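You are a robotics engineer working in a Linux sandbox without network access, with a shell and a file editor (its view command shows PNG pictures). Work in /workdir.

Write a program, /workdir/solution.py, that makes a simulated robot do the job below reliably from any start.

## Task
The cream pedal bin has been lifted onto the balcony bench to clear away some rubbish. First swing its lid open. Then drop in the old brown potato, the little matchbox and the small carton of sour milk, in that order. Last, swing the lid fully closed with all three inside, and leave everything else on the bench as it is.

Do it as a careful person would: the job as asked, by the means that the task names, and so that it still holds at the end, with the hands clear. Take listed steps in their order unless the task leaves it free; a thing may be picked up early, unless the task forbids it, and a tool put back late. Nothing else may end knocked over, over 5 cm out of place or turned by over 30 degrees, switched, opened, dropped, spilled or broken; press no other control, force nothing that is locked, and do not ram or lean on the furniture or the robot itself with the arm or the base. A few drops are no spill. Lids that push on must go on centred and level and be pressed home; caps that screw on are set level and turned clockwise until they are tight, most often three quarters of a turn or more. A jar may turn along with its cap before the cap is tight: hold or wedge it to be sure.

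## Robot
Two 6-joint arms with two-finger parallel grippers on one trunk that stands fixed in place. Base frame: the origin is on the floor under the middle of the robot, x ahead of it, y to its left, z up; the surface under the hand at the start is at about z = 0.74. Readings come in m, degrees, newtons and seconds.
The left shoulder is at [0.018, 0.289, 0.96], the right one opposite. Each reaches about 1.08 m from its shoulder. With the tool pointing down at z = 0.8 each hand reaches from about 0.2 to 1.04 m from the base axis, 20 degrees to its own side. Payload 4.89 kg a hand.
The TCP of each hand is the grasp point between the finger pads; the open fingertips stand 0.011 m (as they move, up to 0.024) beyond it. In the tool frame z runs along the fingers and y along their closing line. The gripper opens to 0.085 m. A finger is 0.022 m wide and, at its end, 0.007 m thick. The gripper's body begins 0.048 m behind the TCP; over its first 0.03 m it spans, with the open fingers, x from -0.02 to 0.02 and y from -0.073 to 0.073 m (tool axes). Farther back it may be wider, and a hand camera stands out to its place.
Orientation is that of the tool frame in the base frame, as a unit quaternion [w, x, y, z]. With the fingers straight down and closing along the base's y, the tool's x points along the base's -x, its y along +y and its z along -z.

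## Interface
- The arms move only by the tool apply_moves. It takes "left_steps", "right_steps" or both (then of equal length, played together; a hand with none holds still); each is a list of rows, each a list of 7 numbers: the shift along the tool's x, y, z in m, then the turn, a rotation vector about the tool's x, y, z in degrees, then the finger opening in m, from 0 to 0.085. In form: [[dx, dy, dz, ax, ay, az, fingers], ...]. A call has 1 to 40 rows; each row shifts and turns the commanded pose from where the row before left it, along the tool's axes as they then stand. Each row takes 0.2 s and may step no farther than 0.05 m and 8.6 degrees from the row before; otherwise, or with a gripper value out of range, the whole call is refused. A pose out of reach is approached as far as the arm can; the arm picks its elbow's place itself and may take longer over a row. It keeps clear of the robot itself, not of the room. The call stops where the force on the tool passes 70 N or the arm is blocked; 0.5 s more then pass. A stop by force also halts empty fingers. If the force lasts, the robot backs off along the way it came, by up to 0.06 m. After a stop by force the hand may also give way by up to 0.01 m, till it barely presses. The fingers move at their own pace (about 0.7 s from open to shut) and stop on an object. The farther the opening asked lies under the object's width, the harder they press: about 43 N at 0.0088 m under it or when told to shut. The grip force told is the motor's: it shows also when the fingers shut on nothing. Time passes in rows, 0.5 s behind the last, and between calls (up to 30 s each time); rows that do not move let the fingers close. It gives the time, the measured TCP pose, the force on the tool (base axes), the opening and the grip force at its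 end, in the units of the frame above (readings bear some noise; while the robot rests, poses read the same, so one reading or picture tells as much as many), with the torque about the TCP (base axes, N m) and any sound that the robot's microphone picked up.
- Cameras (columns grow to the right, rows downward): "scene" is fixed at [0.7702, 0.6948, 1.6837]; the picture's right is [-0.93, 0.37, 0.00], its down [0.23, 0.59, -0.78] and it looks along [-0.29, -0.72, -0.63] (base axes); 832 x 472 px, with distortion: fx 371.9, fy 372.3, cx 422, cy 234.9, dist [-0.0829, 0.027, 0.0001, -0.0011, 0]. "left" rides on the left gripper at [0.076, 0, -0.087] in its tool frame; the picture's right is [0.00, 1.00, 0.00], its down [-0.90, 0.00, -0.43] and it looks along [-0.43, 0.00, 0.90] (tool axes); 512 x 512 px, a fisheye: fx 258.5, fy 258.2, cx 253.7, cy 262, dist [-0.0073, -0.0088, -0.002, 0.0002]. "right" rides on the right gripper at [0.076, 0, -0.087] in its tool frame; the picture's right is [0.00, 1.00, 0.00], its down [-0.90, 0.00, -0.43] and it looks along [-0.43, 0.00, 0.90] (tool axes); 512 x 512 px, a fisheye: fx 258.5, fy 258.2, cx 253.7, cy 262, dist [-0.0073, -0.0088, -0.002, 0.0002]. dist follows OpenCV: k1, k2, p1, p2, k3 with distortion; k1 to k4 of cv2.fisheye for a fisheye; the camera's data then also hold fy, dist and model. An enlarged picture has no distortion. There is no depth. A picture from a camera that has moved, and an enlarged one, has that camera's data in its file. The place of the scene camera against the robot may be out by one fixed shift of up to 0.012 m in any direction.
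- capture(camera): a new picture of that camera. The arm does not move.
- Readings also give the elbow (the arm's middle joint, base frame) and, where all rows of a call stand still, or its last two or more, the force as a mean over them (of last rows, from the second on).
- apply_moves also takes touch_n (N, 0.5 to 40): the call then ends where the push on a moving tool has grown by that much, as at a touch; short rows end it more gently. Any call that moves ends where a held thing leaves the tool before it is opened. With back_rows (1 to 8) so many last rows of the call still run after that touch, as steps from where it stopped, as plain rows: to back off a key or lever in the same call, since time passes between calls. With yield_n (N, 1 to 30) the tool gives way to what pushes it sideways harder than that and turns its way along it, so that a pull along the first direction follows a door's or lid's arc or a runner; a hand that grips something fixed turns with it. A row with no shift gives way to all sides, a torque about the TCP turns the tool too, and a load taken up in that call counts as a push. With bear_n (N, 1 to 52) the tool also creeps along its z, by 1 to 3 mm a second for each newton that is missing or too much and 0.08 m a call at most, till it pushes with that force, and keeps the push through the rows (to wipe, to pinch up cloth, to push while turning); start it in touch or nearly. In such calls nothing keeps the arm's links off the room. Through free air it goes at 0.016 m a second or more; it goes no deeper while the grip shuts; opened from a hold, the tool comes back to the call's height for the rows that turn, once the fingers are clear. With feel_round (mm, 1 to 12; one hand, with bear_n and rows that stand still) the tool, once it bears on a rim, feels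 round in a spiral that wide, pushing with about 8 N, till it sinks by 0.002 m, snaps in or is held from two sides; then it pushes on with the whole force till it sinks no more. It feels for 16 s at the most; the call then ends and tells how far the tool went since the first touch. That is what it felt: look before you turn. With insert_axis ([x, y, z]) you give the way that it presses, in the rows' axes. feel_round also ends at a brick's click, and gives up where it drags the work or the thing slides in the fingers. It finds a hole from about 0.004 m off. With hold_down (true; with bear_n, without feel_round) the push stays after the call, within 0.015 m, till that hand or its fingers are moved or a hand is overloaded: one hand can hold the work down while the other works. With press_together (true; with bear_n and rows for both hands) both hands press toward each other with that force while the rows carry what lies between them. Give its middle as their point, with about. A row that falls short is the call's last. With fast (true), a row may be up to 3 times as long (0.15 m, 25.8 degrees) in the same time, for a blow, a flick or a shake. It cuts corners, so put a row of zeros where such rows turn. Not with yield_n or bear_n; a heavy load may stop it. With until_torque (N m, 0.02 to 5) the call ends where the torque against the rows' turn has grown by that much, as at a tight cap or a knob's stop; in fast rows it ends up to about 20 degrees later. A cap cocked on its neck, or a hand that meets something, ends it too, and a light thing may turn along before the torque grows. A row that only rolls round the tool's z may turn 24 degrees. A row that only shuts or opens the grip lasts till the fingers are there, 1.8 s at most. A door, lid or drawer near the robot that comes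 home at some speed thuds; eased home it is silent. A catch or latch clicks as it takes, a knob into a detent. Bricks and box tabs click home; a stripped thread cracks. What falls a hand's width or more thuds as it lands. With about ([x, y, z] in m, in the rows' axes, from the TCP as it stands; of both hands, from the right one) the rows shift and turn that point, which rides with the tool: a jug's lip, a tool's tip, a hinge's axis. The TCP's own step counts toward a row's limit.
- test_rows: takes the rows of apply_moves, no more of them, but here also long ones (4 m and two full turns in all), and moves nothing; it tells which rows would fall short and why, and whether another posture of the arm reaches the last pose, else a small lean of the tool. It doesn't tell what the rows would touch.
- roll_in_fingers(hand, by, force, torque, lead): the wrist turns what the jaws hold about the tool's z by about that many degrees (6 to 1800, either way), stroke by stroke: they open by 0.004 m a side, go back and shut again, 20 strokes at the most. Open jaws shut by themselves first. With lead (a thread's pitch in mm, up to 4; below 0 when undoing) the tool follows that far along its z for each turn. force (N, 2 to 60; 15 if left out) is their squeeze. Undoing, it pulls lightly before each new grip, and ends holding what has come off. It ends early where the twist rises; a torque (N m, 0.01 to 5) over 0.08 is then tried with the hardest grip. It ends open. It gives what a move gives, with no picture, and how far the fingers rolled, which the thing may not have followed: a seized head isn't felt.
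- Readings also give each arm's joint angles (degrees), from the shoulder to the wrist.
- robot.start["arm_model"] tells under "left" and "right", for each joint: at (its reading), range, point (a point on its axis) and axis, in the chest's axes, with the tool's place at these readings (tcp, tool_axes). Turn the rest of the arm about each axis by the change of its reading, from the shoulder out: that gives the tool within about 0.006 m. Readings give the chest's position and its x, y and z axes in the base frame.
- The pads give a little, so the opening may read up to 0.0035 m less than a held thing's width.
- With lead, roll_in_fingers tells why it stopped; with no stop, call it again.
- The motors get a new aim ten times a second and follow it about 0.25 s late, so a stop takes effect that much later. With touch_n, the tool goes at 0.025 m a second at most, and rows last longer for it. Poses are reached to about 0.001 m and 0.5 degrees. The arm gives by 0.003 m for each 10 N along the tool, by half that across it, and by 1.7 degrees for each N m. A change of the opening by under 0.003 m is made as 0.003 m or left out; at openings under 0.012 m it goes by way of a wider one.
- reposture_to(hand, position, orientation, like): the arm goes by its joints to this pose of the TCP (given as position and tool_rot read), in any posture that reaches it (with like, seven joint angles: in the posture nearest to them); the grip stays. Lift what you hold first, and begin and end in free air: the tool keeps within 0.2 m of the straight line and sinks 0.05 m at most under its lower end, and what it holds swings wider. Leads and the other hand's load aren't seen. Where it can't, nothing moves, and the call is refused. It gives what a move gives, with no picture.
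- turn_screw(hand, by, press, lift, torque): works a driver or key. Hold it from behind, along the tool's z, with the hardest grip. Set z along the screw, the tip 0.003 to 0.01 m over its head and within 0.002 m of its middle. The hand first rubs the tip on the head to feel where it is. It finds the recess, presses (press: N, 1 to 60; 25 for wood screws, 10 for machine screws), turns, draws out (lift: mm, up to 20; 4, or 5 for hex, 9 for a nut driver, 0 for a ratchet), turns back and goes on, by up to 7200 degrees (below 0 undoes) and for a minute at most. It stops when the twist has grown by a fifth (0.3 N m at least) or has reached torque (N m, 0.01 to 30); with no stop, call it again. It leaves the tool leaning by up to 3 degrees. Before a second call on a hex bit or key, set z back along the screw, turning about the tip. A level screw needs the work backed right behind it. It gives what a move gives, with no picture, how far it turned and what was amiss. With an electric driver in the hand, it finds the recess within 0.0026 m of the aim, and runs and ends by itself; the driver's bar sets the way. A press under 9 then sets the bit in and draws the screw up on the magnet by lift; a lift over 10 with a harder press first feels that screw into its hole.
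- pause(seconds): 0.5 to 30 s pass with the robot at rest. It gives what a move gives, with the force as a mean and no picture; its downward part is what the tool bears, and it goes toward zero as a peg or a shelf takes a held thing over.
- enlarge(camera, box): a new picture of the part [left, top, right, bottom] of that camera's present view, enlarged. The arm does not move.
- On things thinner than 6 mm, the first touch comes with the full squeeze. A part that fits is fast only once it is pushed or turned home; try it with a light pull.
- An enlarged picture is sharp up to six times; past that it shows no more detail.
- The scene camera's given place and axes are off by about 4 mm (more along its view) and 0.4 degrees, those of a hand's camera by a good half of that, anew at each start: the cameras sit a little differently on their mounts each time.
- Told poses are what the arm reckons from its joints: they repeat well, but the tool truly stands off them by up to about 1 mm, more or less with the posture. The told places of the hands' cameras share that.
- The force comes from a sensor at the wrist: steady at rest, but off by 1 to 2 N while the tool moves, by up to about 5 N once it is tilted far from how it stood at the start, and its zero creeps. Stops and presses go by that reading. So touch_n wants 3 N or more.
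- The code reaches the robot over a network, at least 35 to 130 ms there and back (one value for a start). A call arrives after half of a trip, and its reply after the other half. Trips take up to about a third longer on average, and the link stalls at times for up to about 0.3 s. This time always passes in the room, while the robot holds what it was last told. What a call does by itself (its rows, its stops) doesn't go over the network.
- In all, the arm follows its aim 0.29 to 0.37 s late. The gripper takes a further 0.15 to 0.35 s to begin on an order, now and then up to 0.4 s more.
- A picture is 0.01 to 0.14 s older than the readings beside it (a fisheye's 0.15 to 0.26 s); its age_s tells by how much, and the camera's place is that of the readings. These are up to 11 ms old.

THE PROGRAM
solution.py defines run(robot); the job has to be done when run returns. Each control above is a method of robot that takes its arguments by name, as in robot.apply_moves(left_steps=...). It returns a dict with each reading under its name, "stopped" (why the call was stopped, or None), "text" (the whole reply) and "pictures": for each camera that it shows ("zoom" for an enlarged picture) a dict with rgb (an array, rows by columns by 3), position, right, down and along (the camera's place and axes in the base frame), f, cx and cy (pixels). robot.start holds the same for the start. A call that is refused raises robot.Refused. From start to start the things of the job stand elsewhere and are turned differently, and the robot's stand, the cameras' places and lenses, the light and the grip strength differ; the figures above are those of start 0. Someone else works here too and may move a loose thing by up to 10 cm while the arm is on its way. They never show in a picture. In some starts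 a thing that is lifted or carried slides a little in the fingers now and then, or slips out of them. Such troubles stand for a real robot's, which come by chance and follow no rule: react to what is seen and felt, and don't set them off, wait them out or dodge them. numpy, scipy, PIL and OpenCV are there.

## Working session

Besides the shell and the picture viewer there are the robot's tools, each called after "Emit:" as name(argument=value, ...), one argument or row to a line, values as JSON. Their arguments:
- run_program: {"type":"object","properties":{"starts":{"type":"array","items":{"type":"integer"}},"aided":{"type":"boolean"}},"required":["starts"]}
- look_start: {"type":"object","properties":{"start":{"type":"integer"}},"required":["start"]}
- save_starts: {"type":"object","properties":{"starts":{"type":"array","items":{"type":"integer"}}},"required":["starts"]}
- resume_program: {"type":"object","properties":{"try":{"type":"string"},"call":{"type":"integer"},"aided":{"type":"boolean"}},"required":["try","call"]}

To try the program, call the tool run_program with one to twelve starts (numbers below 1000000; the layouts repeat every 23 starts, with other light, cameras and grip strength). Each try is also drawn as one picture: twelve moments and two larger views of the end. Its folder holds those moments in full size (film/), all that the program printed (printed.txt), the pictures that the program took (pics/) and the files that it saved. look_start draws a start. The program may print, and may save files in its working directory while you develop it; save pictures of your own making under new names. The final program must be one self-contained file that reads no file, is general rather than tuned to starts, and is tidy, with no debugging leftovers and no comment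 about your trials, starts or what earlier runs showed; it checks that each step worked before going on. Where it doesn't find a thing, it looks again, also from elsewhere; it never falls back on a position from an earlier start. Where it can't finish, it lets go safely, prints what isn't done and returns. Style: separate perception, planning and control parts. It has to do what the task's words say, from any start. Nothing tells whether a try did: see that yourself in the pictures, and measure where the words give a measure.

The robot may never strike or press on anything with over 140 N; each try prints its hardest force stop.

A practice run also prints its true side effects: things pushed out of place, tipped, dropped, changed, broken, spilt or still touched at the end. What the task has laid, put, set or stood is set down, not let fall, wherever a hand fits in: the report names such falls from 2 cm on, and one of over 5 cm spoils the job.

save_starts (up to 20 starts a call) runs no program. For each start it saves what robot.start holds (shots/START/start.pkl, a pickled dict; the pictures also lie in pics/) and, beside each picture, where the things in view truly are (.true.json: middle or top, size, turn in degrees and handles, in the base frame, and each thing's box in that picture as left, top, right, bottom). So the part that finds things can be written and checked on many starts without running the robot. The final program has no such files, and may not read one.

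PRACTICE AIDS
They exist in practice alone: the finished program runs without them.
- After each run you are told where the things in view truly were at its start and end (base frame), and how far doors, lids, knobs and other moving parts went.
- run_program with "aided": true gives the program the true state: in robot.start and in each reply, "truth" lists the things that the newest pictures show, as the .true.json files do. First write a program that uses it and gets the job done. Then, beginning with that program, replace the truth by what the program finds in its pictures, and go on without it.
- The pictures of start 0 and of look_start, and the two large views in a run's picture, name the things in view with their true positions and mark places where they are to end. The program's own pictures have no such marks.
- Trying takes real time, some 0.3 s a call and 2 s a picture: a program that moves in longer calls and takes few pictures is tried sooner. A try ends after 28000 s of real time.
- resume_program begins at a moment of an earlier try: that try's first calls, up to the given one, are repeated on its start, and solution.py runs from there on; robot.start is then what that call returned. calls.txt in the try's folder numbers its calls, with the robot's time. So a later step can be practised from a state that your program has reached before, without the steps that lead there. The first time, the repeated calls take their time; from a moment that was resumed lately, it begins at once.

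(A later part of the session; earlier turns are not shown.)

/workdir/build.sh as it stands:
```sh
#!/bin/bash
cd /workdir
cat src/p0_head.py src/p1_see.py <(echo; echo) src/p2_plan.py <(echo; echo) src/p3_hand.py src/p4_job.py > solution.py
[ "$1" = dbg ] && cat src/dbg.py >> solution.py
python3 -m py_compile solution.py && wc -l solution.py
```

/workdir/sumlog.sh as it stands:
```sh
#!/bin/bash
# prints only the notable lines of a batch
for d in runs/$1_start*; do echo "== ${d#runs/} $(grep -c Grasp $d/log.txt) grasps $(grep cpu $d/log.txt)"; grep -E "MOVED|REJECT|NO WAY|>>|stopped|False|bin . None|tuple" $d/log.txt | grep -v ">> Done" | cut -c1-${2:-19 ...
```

Emit:
run_program(
  starts=[64,1017,1052,1006,1099,1042,1011,1059,1083,1050,1049,1063],
  aided=true,
)

```text
start 64: the program ran to its end; ended at 370 s after 101 calls; force stops 0; side effects: none; picture: runs/027_start64/film.png
truly, at the start (base frame, m): pedal bin lid middle [0.752, 0.124, 1.103], turned to -0.0 degrees (shut 0.0, open 94.0); potato middle [0.475, 0.037, 0.766], turned 122.0 degrees; pedal bin middle [0.753, 0.124, 0.912], turned -77.0 degrees; matches box middle [0.525, 0.304, 0.748], turned -171.0 degrees; milk box middle [0.409, -0.272, 0.795], turned 13.0 degrees
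truly, at the end (base frame, m): pedal bin lid middle [0.752, 0.124, 1.103], turned to -0.0 degrees (shut 0.0, open 94.0); pedal bin middle [0.753, 0.124, 0.912], turned -77.0 degrees; peg ring fifth ring peg middle [0.604, 0.92, 1.305], turned to -0.0 degrees (shut 0.0, open 24.0); peg ring sixth ring peg middle [0.685, 0.89, 1.305], turned to -0.0 degrees (shut 0.0, open 24.0)
truly, parts that move: pedal bin lid turns from 0 (shut) to 94 (open) degrees: -0 at the start, -0 to 94 on the way, -0 at the end; peg ring fifth ring peg turns from 0 (shut) to 24 (open) degrees: -0 at the start, -0 to -0 on the way, -0 at the end; peg ring sixth ring peg turns from 0 (shut) to 24 (open) degrees: -0 at the start, -0 to -0 on the way, -0 at the end; stone bean mill runner stone turns from 0 (shut) to 360 (open) degrees: 0 at the start, 0 to 0 on the way, 0 at the end; pedal turns from 0 (shut) to 6 (open) degrees: -0 at the start, -0 to -0 on the way, -0 at the end; second balcony window slides from 0 (shut) to 588 (open) mm: 0 at the start, 0 to 0 on the way, 0 at the end; iron heat dial turns from 0 (shut) to 270 (open) degrees: 0 at the start, 0 to 0 on the way, 0 at the end
Done: all three are in the bin and its lid is shut.

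start 1017: the program ran to its end; ended at 393 s after 106 calls; force stops 0; side effects: none; picture: runs/027_start1017/film.png
truly, at the start (base frame, m): pedal bin lid middle [0.783, 0.049, 1.103], turned to -0.0 degrees (shut 0.0, open 94.0); potato middle [0.45, -0.141, 0.766], turned 76.0 degrees; pedal bin middle [0.783, 0.048, 0.912], turned -170.0 degrees; matches box middle [0.597, 0.269, 0.748], turned 111.0 degrees; milk box middle [0.523, -0.303, 0.795], turned -57.0 degrees
truly, at the end (base frame, m): pedal bin lid middle [0.783, 0.049, 1.103], turned to -0.0 degrees (shut 0.0, open 94.0); pedal bin middle [0.783, 0.048, 0.912], turned -170.0 degrees
truly, parts that move: pedal bin lid turns from 0 (shut) to 94 (open) degrees: -0 at the start, -0 to 94 on the way, -0 at the end; peg ring fifth ring peg turns from 0 (shut) to 24 (open) degrees: -0 at the start, -0 to -0 on the way, -0 at the end; peg ring sixth ring peg turns from 0 (shut) to 24 (open) degrees: -0 at the start, -0 to -0 on the way, -0 at the end; peg ring seventh ring peg turns from 0 (shut) to 24 (open) degrees: -0 at the start, -0 to -0 on the way, -0 at the end; iron heat dial turns from 0 (shut) to 270 (open) degrees: 0 at the start, 0 to 0 on the way, 0 at the end; pedal turns from 0 (shut) to 6 (open) degrees: -0 at the start, -0 to -0 on the way, -0 at the end
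Done: all three are in the bin and its lid is shut.

start 1052: the program ran to its end; ended at 586 s after 157 calls; force stops 0; side effects: none; picture: runs/027_start1052/film.png
truly, at the start (base frame, m): pedal bin lid middle [0.671, 0.052, 1.103], turned to -0.0 degrees (shut 0.0, open 94.0); potato middle [0.34, -0.101, 0.766], turned -31.0 degrees; pedal bin middle [0.672, 0.052, 0.912], turned -98.0 degrees; matches box middle [0.601, 0.253, 0.748], turned -178.0 degrees; milk box middle [0.522, -0.255, 0.795], turned 60.0 degrees
truly, at the end (base frame, m): pedal bin lid middle [0.671, 0.052, 1.103], turned to -0.0 degrees (shut 0.0, open 94.0); pedal bin middle [0.672, 0.052, 0.912], turned -98.0 degrees
truly, parts that move: pedal bin lid turns from 0 (shut) to 94 (open) degrees: -0 at the start, -0 to 91.6 on the way, -0 at the end; peg ring fifth ring peg turns from 0 (shut) to 24 (open) degrees: -0 at the start, -0 to -0 on the way, -0 at the end; peg ring sixth ring peg turns from 0 (shut) to 24 (open) degrees: -0 at the start, -0 to -0 on the way, -0 at the end; peg ring seventh ring peg turns from 0 (shut) to 24 (open) degrees: -0 at the start, -0 to -0 on the way, -0 at the end; pedal turns from 0 (shut) to 6 (open) degrees: -0 at the start, -0 to -0 on the way, -0 at the end; iron heat dial turns from 0 (shut) to 270 (open) degrees: 0 at the start, 0 to 0 on the way, 0 at the end; stone bean mill runner stone turns from 0 (shut) to 360 (open) degrees: 0 at the start, 0 to 0 on the way, 0 at the end
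Milk carton: it slipped out of the fingers.
Done: all three are in the bin and its lid is shut.

start 1006: the program ran to its end; ended at 545 s after 148 calls; force stops 0; side effects: none; picture: runs/027_start1006/film.png
truly, at the start (base frame, m): pedal bin lid middle [0.671, 0.052, 1.103], turned to -0.0 degrees (shut 0.0, open 94.0); potato middle [0.34, -0.101, 0.766], turned -31.0 degrees; pedal bin middle [0.672, 0.052, 0.912], turned -98.0 degrees; matches box middle [0.601, 0.253, 0.748], turned -178.0 degrees; milk box middle [0.522, -0.255, 0.795], turned 60.0 degrees
truly, at the end (base frame, m): pedal bin lid middle [0.671, 0.052, 1.103], turned to -0.0 degrees (shut 0.0, open 94.0); pedal bin middle [0.672, 0.052, 0.912], turned -98.0 degrees; peg ring fifth ring peg middle [0.554, 0.87, 1.305], turned to -0.0 degrees (shut 0.0, open 24.0); peg ring sixth ring peg middle [0.635, 0.84, 1.305], turned to -0.0 degrees (shut 0.0, open 24.0); peg ring seventh ring peg middle [0.718, 0.864, 1.305], turned to -0.0 degrees (shut 0.0, open 24.0)
truly, parts that move: pedal bin lid turns from 0 (shut) to 94 (open) degrees: -0 at the start, -0 to 94 on the way, -0 at the end; peg ring fifth ring peg turns from 0 (shut) to 24 (open) degrees: -0 at the start, -0 to -0 on the way, -0 at the end; peg ring sixth ring peg turns from 0 (shut) to 24 (open) degrees: -0 at the start, -0 to -0 on the way, -0 at the end; peg ring seventh ring peg turns from 0 (shut) to 24 (open) degrees: -0 at the start, -0 to -0 on the way, -0 at the end; pedal turns from 0 (shut) to 6 (open) degrees: -0 at the start, -0 to -0 on the way, -0 at the end; iron heat dial turns from 0 (shut) to 270 (open) degrees: 0 at the start, 0 to 0 on the way, 0 at the end; peg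 ring eighth ring peg turns from 0 (shut) to 24 (open) degrees: -0 at the start, -0 to -0 on the way, -0 at the end
Milk carton: it slipped out of the fingers.
Done: all three are in the bin and its lid is shut.

start 1099: the program ran to its end; ended at 359 s after 102 calls; force stops 0; side effects: none; picture: runs/027_start1099/film.png
truly, at the start (base frame, m): pedal bin lid middle [0.752, 0.124, 1.103], turned to -0.0 degrees (shut 0.0, open 94.0); potato middle [0.475, 0.037, 0.766], turned 122.0 degrees; pedal bin middle [0.753, 0.124, 0.912], turned -77.0 degrees; matches box middle [0.525, 0.304, 0.748], turned -171.0 degrees; milk box middle [0.409, -0.272, 0.795], turned 13.0 degrees
truly, at the end (base frame, m): pedal bin lid middle [0.752, 0.124, 1.103], turned to -0.0 degrees (shut 0.0, open 94.0); pedal bin middle [0.753, 0.124, 0.912], turned -77.0 degrees
truly, parts that move: pedal bin lid turns from 0 (shut) to 94 (open) degrees: -0 at the start, -0 to 91.6 on the way, -0 at the end; peg ring fifth ring peg turns from 0 (shut) to 24 (open) degrees: -0 at the start, -0 to -0 on the way, -0 at the end; peg ring sixth ring peg turns from 0 (shut) to 24 (open) degrees: -0 at the start, -0 to -0 on the way, -0 at the end; stone bean mill runner stone turns from 0 (shut) to 360 (open) degrees: 0 at the start, 0 to 0 on the way, 0 at the end; pedal turns from 0 (shut) to 6 (open) degrees: -0 at the start, -0 to -0 on the way, -0 at the end; second balcony window slides from 0 (shut) to 588 (open) mm: 0 at the start, 0 to 0 on the way, 0 at the end; iron heat dial turns from 0 (shut) to 270 (open) degrees: 0 at the start, 0 to 0 on the way, 0 at the end
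Done: all three are in the bin and its lid is shut.

start 1042: the program ran to its end; ended at 350 s after 102 calls; force stops 0; side effects: none; picture: runs/027_start1042/film.png
truly, at the start (base frame, m): pedal bin lid middle [0.538, 0.085, 1.103], turned to -0.0 degrees (shut 0.0, open 94.0); potato middle [0.558, -0.13, 0.766], turned -94.0 degrees; pedal bin middle [0.537, 0.085, 0.912], turned 101.0 degrees; matches box middle [0.409, 0.341, 0.748], turned 85.0 degrees; milk box middle [0.494, -0.289, 0.795], turned -23.0 degrees
truly, at the end (base frame, m): pedal bin lid middle [0.538, 0.085, 1.103], turned to -0.0 degrees (shut 0.0, open 94.0); pedal bin middle [0.537, 0.085, 0.912], turned 101.0 degrees; peg ring fifth ring peg middle [0.554, 0.92, 1.305], turned to -0.0 degrees (shut 0.0, open 24.0); peg ring sixth ring peg middle [0.635, 0.89, 1.305], turned to -0.0 degrees (shut 0.0, open 24.0); stone bean mill runner stone middle [0.6, -0.8, 0.941], turned to 0.0 degrees (shut 0.0, open 360.0)
truly, parts that move: pedal bin lid turns from 0 (shut) to 94 (open) degrees: -0 at the start, -0 to 91 on the way, -0 at the end; peg ring fifth ring peg turns from 0 (shut) to 24 (open) degrees: -0 at the start, -0 to -0 on the way, -0 at the end; peg ring sixth ring peg turns from 0 (shut) to 24 (open) degrees: -0 at the start, -0 to -0 on the way, -0 at the end; stone bean mill runner stone turns from 0 (shut) to 360 (open) degrees: 0 at the start, 0 to 0 on the way, 0 at the end; pedal turns from 0 (shut) to 6 (open) degrees: -0 at the start, -0 to -0 on the way, -0 at the end
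Done: all three are in the bin and its lid is shut.

start 1011: the program ran to its end; ended at 475 s after 118 calls; force stops 0; side effects: none; picture: runs/027_start1011/film.png
truly, at the start (base frame, m): pedal bin lid middle [0.708, 0.126, 1.103], turned to -0.0 degrees (shut 0.0, open 94.0); potato middle [0.362, 0.052, 0.766], turned -17.0 degrees; pedal bin middle [0.708, 0.127, 0.912], turned -3.0 degrees; matches box middle [0.599, 0.404, 0.748], turned 20.0 degrees; milk box middle [0.473, -0.216, 0.795], turned -132.0 degrees
truly, at the end (base frame, m): pedal bin lid middle [0.708, 0.126, 1.103], turned to -0.0 degrees (shut 0.0, open 94.0); pedal bin middle [0.708, 0.127, 0.912], turned -3.0 degrees; stone bean mill runner stone middle [0.55, -0.8, 0.941], turned to 0.0 degrees (shut 0.0, open 360.0); iron heat dial middle [0.43, 0.545, 0.819], turned to 0.0 degrees (shut 0.0, open 270.0)
truly, parts that move: pedal bin lid turns from 0 (shut) to 94 (open) degrees: -0 at the start, -0 to 94 on the way, -0 at the end; peg ring fifth ring peg turns from 0 (shut) to 24 (open) degrees: -0 at the start, -0 to -0 on the way, -0 at the end; peg ring sixth ring peg turns from 0 (shut) to 24 (open) degrees: -0 at the start, -0 to -0 on the way, -0 at the end; peg ring seventh ring peg turns from 0 (shut) to 24 (open) degrees: -0 at the start, -0 to -0 on the way, -0 at the end; iron heat dial turns from 0 (shut) to 270 (open) degrees: 0 at the start, 0 to 0 on the way, 0 at the end; stone bean mill runner stone turns from 0 (shut) to 360 (open) degrees: 0 at the start, 0 to 0 on the way, 0 at the end; pedal turns from 0 (shut) to 6 (open) degrees: -0 at the start, -0 to -0 on the way, -0 at the end; second balcony window slides from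 0 (shut) to 588 (open) mm: 0 at the start, 0 to 0 on the way, 0 at the end
Done: all three are in the bin and its lid is shut.

start 1059: the program ran to its end; ended at 487 s after 123 calls; force stops 0; side effects: none; picture: runs/027_start1059/film.png
truly, at the start (base frame, m): pedal bin lid middle [0.687, 0.028, 1.103], turned to -0.0 degrees (shut 0.0, open 94.0); potato middle [0.457, -0.338, 0.766], turned 1.0 degrees; pedal bin middle [0.688, 0.029, 0.912], turned -28.0 degrees; matches box middle [0.406, 0.149, 0.748], turned -157.0 degrees; milk box middle [0.547, -0.476, 0.795], turned -167.0 degrees
truly, at the end (base frame, m): pedal bin lid middle [0.687, 0.029, 1.103], turned to -0.0 degrees (shut 0.0, open 94.0); pedal bin middle [0.687, 0.03, 0.912], turned -28.0 degrees; stone bean mill runner stone middle [0.55, -0.85, 0.941], turned to 0.0 degrees (shut 0.0, open 360.0)
truly, parts that move: pedal bin lid turns from 0 (shut) to 94 (open) degrees: -0 at the start, -0 to 92 on the way, -0 at the end; peg ring sixth ring peg turns from 0 (shut) to 24 (open) degrees: -0 at the start, -0 to -0 on the way, -0 at the end; peg ring seventh ring peg turns from 0 (shut) to 24 (open) degrees: -0 at the start, -0 to -0 on the way, -0 at the end; stone bean mill runner stone turns from 0 (shut) to 360 (open) degrees: 0 at the start, 0 to 0 on the way, 0 at the end; peg ring fifth ring peg turns from 0 (shut) to 24 (open) degrees: -0 at the start, -0 to -0 on the way, -0 at the end; second balcony window slides from 0 (shut) to 588 (open) mm: -0 at the start, -0 to -0 on the way, -0 at the end; pedal turns from 0 (shut) to 6 (open) degrees: -0 at the start, -0 to -0 on the way, -0 at the end; iron heat dial turns from 0 (shut) to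 270 (open) degrees: 0 at the start, 0 to 0 on the way, 0 at the end
Done: all three are in the bin and its lid is shut.

start 1083: the program ran to its end; ended at 373 s after 107 calls; force stops 0; side effects: none; picture: runs/027_start1083/film.png
truly, at the start (base frame, m): pedal bin lid middle [0.652, 0.069, 1.103], turned to -0.0 degrees (shut 0.0, open 94.0); potato middle [0.373, 0.003, 0.766], turned 59.0 degrees; pedal bin middle [0.653, 0.069, 0.912], turned -94.0 degrees; matches box middle [0.403, 0.267, 0.748], turned -148.0 degrees; milk box middle [0.483, -0.269, 0.795], turned 43.0 degrees
truly, at the end (base frame, m): pedal bin lid middle [0.652, 0.069, 1.103], turned to -0.0 degrees (shut 0.0, open 94.0); pedal bin middle [0.653, 0.069, 0.912], turned -94.0 degrees; stone bean mill runner stone middle [0.55, -0.85, 0.941], turned to 0.0 degrees (shut 0.0, open 360.0)
truly, parts that move: pedal bin lid turns from 0 (shut) to 94 (open) degrees: -0 at the start, -0 to 94 on the way, -0 at the end; peg ring fifth ring peg turns from 0 (shut) to 24 (open) degrees: -0 at the start, -0 to -0 on the way, -0 at the end; peg ring sixth ring peg turns from 0 (shut) to 24 (open) degrees: -0 at the start, -0 to -0 on the way, -0 at the end; peg ring seventh ring peg turns from 0 (shut) to 24 (open) degrees: -0 at the start, -0 to -0 on the way, -0 at the end; stone bean mill runner stone turns from 0 (shut) to 360 (open) degrees: 0 at the start, 0 to 0 on the way, 0 at the end; pedal turns from 0 (shut) to 6 (open) degrees: -0 at the start, -0 to -0 on the way, -0 at the end; second balcony window slides from 0 (shut) to 588 (open) mm: 0 at the start, 0 to 0 on the way, 0 at the end; iron heat dial turns from 0 (shut) to 270 (open) degrees: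 0 at the start, 0 to 0 on the way, 0 at the end
Done: all three are in the bin and its lid is shut.

start 1050: the program ran to its end; ended at 352 s after 106 calls; force stops 0; side effects: none; picture: runs/027_start1050/film.png
truly, at the start (base frame, m): pedal bin lid middle [0.465, 0.09, 1.103], turned to -0.0 degrees (shut 0.0, open 94.0); potato middle [0.699, 0.023, 0.766], turned 98.0 degrees; pedal bin middle [0.465, 0.091, 0.912], turned 15.0 degrees; matches box middle [0.72, 0.226, 0.748], turned 178.0 degrees; milk box middle [0.377, -0.191, 0.795], turned 15.0 degrees
truly, at the end (base frame, m): pedal bin lid middle [0.465, 0.09, 1.103], turned to -0.0 degrees (shut 0.0, open 94.0); pedal bin middle [0.465, 0.091, 0.912], turned 15.0 degrees
truly, parts that move: pedal bin lid turns from 0 (shut) to 94 (open) degrees: -0 at the start, -0 to 94 on the way, -0 at the end; peg ring fifth ring peg turns from 0 (shut) to 24 (open) degrees: -0 at the start, -0 to -0 on the way, -0 at the end; peg ring sixth ring peg turns from 0 (shut) to 24 (open) degrees: -0 at the start, -0 to -0 on the way, -0 at the end; stone bean mill runner stone turns from 0 (shut) to 360 (open) degrees: 0 at the start, 0 to 0 on the way, 0 at the end; pedal turns from 0 (shut) to 6 (open) degrees: -0 at the start, -0 to -0 on the way, -0 at the end; iron heat dial turns from 0 (shut) to 270 (open) degrees: 0 at the start, 0 to 0 on the way, 0 at the end
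Done: all three are in the bin and its lid is shut.

start 1049: the program ran to its end; ended at 468 s after 119 calls; force stops 0; side effects: none; picture: runs/027_start1049/film.png
truly, at the start (base frame, m): pedal bin lid middle [0.673, 0.016, 1.103], turned to -0.0 degrees (shut 0.0, open 94.0); potato middle [0.448, -0.252, 0.766], turned -95.0 degrees; pedal bin middle [0.674, 0.016, 0.912], turned -89.0 degrees; matches box middle [0.455, 0.214, 0.748], turned 105.0 degrees; milk box middle [0.363, -0.123, 0.795], turned -162.0 degrees
truly, at the end (base frame, m): pedal bin lid middle [0.673, 0.016, 1.103], turned to -0.0 degrees (shut 0.0, open 94.0); pedal bin middle [0.674, 0.016, 0.912], turned -89.0 degrees; peg ring middle [0.59, 0.93, 1.457], turned 90.0 degrees
truly, parts that move: pedal bin lid turns from 0 (shut) to 94 (open) degrees: -0 at the start, -0 to 91.6 on the way, -0 at the end; peg ring fifth ring peg turns from 0 (shut) to 24 (open) degrees: -0 at the start, -0 to -0 on the way, -0 at the end; peg ring sixth ring peg turns from 0 (shut) to 24 (open) degrees: -0 at the start, -0 to -0 on the way, -0 at the end; peg ring seventh ring peg turns from 0 (shut) to 24 (open) degrees: -0 at the start, -0 to -0 on the way, -0 at the end; peg ring eighth ring peg turns from 0 (shut) to 24 (open) degrees: -0 at the start, -0 to -0 on the way, -0 at the end; pedal turns from 0 (shut) to 6 (open) degrees: -0 at the start, -0 to -0 on the way, -0 at the end; second balcony window slides from 0 (shut) to 588 (open) mm: 0 at the start, 0 to 0 on the way, 0 at the end; iron heat dial turns from 0 (shut) to 270 (open) degrees: 0 at the start, 0 to 0 on the way, 0 at the end
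Done: all three are in the bin and its lid is shut.

start 1063: the program ran to its end; ended at 380 s after 103 calls; force stops 0; side effects: none; picture: runs/027_start1063/film.png
truly, at the start (base frame, m): pedal bin lid middle [0.783, 0.049, 1.103], turned to -0.0 degrees (shut 0.0, open 94.0); potato middle [0.45, -0.141, 0.766], turned 76.0 degrees; pedal bin middle [0.783, 0.048, 0.912], turned -170.0 degrees; matches box middle [0.597, 0.269, 0.748], turned 111.0 degrees; milk box middle [0.523, -0.303, 0.795], turned -57.0 degrees
truly, at the end (base frame, m): pedal bin lid middle [0.783, 0.049, 1.103], turned to -0.0 degrees (shut 0.0, open 94.0); pedal bin middle [0.783, 0.048, 0.912], turned -170.0 degrees
truly, parts that move: pedal bin lid turns from 0 (shut) to 94 (open) degrees: -0 at the start, -0 to 94 on the way, -0 at the end; peg ring fifth ring peg turns from 0 (shut) to 24 (open) degrees: -0 at the start, -0 to -0 on the way, -0 at the end; peg ring sixth ring peg turns from 0 (shut) to 24 (open) degrees: -0 at the start, -0 to -0 on the way, -0 at the end; pedal turns from 0 (shut) to 6 (open) degrees: -0 at the start, -0 to -0 on the way, -0 at the end; iron heat dial turns from 0 (shut) to 270 (open) degrees: 0 at the start, 0 to 0 on the way, 0 at the end
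Done: all three are in the bin and its lid is shut.
```

```bash
cd /workdir && ./sumlog.sh 027 130; for k in potato matchbox milk; do echo "$k find:  $(grep -h "find $k" runs/027_*/log.txt | grep -o 'm0\.[0-9]*' | sort | head -4 | tr '\n' ' ')  close: $(grep -h "close $k" runs/027_*/log.txt | grep -o 'm0\.[0-9]*' | sort | head -4 | tr '\n' ' ')"; done; echo "last: $(grep -h '  last' runs/027_*/log.txt | grep -o 'm0\.[0-9]*' | sort | head -5 | tr '\n' ' ')"; grep -h "added True" runs/027_*/log.txt | awk '{print $3}' | sort -n | head -5 | tr '\n' ' '
```

```text
== 027_start1006 4 grasps cpu 55
   #85 MOVED milk box [0.522, -0.255, 0.795] 60.0 -> [0.516, -0.268, 0.795] 60.0 0 tcp [0.515, -0.268, 0.93] [0.36, -0.62, 1.25]
   #85 stopped in row 8 (left hand): the held thing left the tool; the commanded pose is now the  ['heard: thud'] [0.5153, -0.2682
>> Milk carton: it slipped out of the fingers.
  added False 0
   #124 MOVED potato [0.665, 0.025, 0.792] -120.0 -> [0.649, 0.025, 0.792] -81.0 43 tcp [0.36, 0.62, 1.251] [0.669, 0.039, 0.978]
== 027_start1011 3 grasps cpu 38
   #93 MOVED potato [0.729, 0.148, 0.79] -31.0 -> [0.694, 0.177, 0.793] -99.0 14 tcp [0.358, 0.619, 1.253] [0.738, 0.125, 0.978]
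   #94 MOVED potato [0.694, 0.177, 0.793] -99.0 -> [0.699, 0.175, 0.79] -100.0 0 tcp [0.358, 0.619, 1.253] [0.672, 0.101, 1.217]
== 027_start1017 3 grasps cpu 33
   #47 MOVED potato [0.764, 0.029, 0.793] 86.0 -> [0.755, 0.036, 0.792] 84.0 43 tcp [0.77, 0.068, 1.171] [0.359, -0.619, 1.248]
   #83 MOVED potato [0.755, 0.036, 0.792] 84.0 -> [0.748, 0.024, 0.792] 80.0 43 tcp [0.789, 0.061, 0.95] [0.359, -0.619, 1.248]
== 027_start1042 3 grasps cpu 32
   #45 MOVED potato [0.506, 0.052, 0.793] -52.0 -> [0.498, 0.041, 0.792] -48.0 43 tcp [0.36, 0.621, 1.249] [0.556, 0.097, 1.175]
   #81 MOVED matches box [0.543, 0.093, 0.772] 47.0 -> [0.497, 0.17, 0.772] 27.0 0 tcp [0.36, 0.619, 1.25] [0.581, 0.08, 1.052]
== 027_start1049 6 grasps cpu 51
   #95 MOVED potato [0.659, 0.045, 0.792] -50.0 -> [0.678, 0.073, 0.792] -38.0 43 tcp [0.651, 0.03, 0.976] [0.359, -0.62, 1.248]
   #95 MOVED matches box [0.612, -0.018, 0.772] 167.0 -> [0.618, -0.016, 0.772] 162.0 180 tcp [0.651, 0.03, 0.976] [0.359, -0.62, 
== 027_start1050 5 grasps cpu 37
   #85 MOVED potato [0.483, 0.108, 0.79] 97.0 -> [0.512, 0.11, 0.792] 106.0 43 tcp [0.362, 0.62, 1.251] [0.439, 0.084, 0.977]
   #85 MOVED matches box [0.393, 0.082, 0.772] 29.0 -> [0.384, 0.076, 0.772] 30.0 180 tcp [0.362, 0.62, 1.251] [0.439, 0.084, 0.97
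== 027_start1052 4 grasps cpu 65
   #88 stopped in row 9 (left hand): the held thing left the tool; the commanded pose is now the  ['heard: thud'] [0.5346, -0.2491
>> Milk carton: it slipped out of the fingers.
  added False 0
  #112 NO WAY
   #119 MOVED milk box [0.555, -0.385, 0.77] 50.0 -> [0.544, -0.315, 0.77] 50.0 90 tcp [0.36, 0.619, 1.248] [0.54, -0.273, 0.824]
   #133 MOVED potato [0.653, 0.045, 0.79] -111.0 -> [0.665, 0.043, 0.79] -113.0 0 tcp [0.36, 0.619, 1.248] [0.646, 0.048, 0.93]
== 027_start1059 3 grasps cpu 43
   #53 MOVED potato [0.724, 0.022, 0.793] -81.0 -> [0.714, 0.023, 0.79] -80.0 0 tcp [0.358, 0.618, 1.249] [0.679, 0.006, 1.17]
== 027_start1063 3 grasps cpu 30
   #74 MOVED milk box [0.523, -0.303, 0.795] -57.0 -> [0.527, -0.308, 0.799] -50.0 11 tcp [0.525, -0.303, 0.824] [0.36, -0.619, 1.
   #80 MOVED potato [0.78, 0.059, 0.79] 93.0 -> [0.775, 0.047, 0.79] 121.0 0 tcp [0.787, 0.061, 0.976] [0.36, -0.619, 1.252]
== 027_start1083 3 grasps cpu 40
   #85 MOVED potato [0.649, 0.064, 0.79] -84.0 -> [0.614, 0.05, 0.791] -65.0 1 tcp [0.67, 0.071, 0.976] [0.362, -0.62, 1.254]
== 027_start1099 3 grasps cpu 35
   #82 MOVED potato [0.73, 0.139, 0.79] 142.0 -> [0.736, 0.191, 0.79] 165.0 0 tcp [0.728, 0.117, 0.978] [0.36, -0.619, 1.25]
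== 027_start64 3 grasps cpu 35
   #81 MOVED potato [0.731, 0.136, 0.79] 140.0 -> [0.735, 0.166, 0.79] 167.0 0 tcp [0.73, 0.121, 0.978] [0.36, -0.62, 1.25]
potato find:  m0.76 m0.77 m0.77 m0.79   close: m0.82 m0.82 m0.88 m0.90 
matchbox find:  m0.72 m0.75 m0.76 m0.78   close: m0.77 m0.84 m0.85 m0.86 
milk find:  m0.84 m0.86 m0.87 m0.88   close: m0.60 m0.78 m0.91 m0.91 
last: m0.43 m0.53 m0.56 m0.58 m0.63 
223 340 447 464 542 
```

```bash
cd /workdir && sed -n '/slipped/,$p' runs/027_start1052/log.txt | cut -c1-140 | head -32; echo; grep -B5 -A3 "MOVED milk" runs/027_start1063/log.txt | cut -c1-150
```

```text
>> Milk carton: it slipped out of the fingers.
bin 2 [0.669, 0.053, 172.0, 93.0] ('err', [-2.6, 0.7, 0.0, 1.5])
  added False 0
  find milk carton 7 ([0.553, -0.384, 0.77], 126, 'm0.84', ([-2.0, 1.0, 0.0], -89)) 
  #112 NO WAY
  #114 Drag right merit 0.024 tilt 1 w 0.000 o 0.000
  close milk carton ([0.557, -0.384, 0.77], 129, 'm0.78', ([2.0, 1.0, 0.0], -86)) 
    shut-finger move [0.557, -0.373, 0.934] [-0.5, 0.8, 0.2]
    shut-finger move [0.558, -0.372, 0.829] [-0.8, 0.6, 0.4]
    shut-finger move [0.558, -0.372, 0.824] [0.3, 0.7, 0.5]
   #119 MOVED milk box [0.555, -0.385, 0.77] 50.0 -> [0.544, -0.315, 0.77] 50.0 90 tcp [0.36, 0.619, 1.248] [0.54, -0.273, 0.824]
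    shut-finger move [0.54, -0.273, 0.824] [0.0, -2.4, 3.7]
    shut-finger move [0.539, -0.275, 0.932] [-0.5, 0.8, -0.8]
  close milk carton ([0.543, -0.316, 0.77], 124, 'm0.93', ([-1.0, -1.0, 0.0], 86)) 
  #121 dragged [-0.017, 0.098, 0.0]
  #122 Grasp right merit 0.046 tilt 8 w 0.040 o 0.070
  close milk carton ([0.545, -0.318, 0.77], 124, 'm0.92', ([1.0, -3.0, 0.0], 86)) 
  last ([0.551, -0.324, 0.77], 124, 'm0.56', ([7.0, -9.0, 0.0], 86))
  #127 grip True ask 0.0330 0.0392 16.7
  #129 Drop right merit 0.145 [0.646, 0.048, 0.93]
  #132 release 0.0389 15.9 [0.2, 1.0, -2.3]
   #133 MOVED potato [0.653, 0.045, 0.79] -111.0 -> [0.665, 0.043, 0.79] -113.0 0 tcp [0.36, 0.619, 1.248] [0.646, 0.048, 0.93]
bin 2 [0.669, 0.053, 172.0, 93.0] ('err', [-2.8, 1.1, 0.0, 1.4])
  added True 340
  #143 Swing right merit 0.069 Swing(shut=array([60.,  0.]), open=array([ 60., -10.]), flip=-1)
bin 2 [0.67, 0.053, 172.0, 0.0] ('err', [-2.2, 0.5, 0.0, 0.0])
>> Done: all three are in the bin and its lid is shut.
cpu 65

bin 2 [0.783, 0.049, 100.0, 94.0] ('err', [-0.5, 1.0, 0.0, 0.0])
  added True 464
  #69 Grasp left merit 0.010 tilt 35 w 0.060 o 0.085
  close milk carton ([0.524, -0.303, 0.795], 126, 'm0.93', ([1.0, 0.0, 0.0], 3)) 
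  last ([0.522, -0.301, 0.795], 126, 'm0.77', ([-1.0, 2.0, 0.0], 3))
   #74 MOVED milk box [0.523, -0.303, 0.795] -57.0 -> [0.527, -0.308, 0.799] -50.0 11 tcp [0.525, -0.303, 0.824] [0.36, -0.619, 1.252]
  #74 grip True ask 0.0530 0.0608 26.8
  #76 Drop left merit 0.130 [0.787, 0.062, 0.976]
  #79 release 0.058 17.2 [-0.1, 0.3, -2.6]
```

```bash
cd /workdir && ./build.sh && awk 'length>120' solution.py | wc -l && grep -c -E "truth|pickle|open\(" solution.py; cp solution.py final_v2.py
```

```text
1695 solution.py
0
0
```

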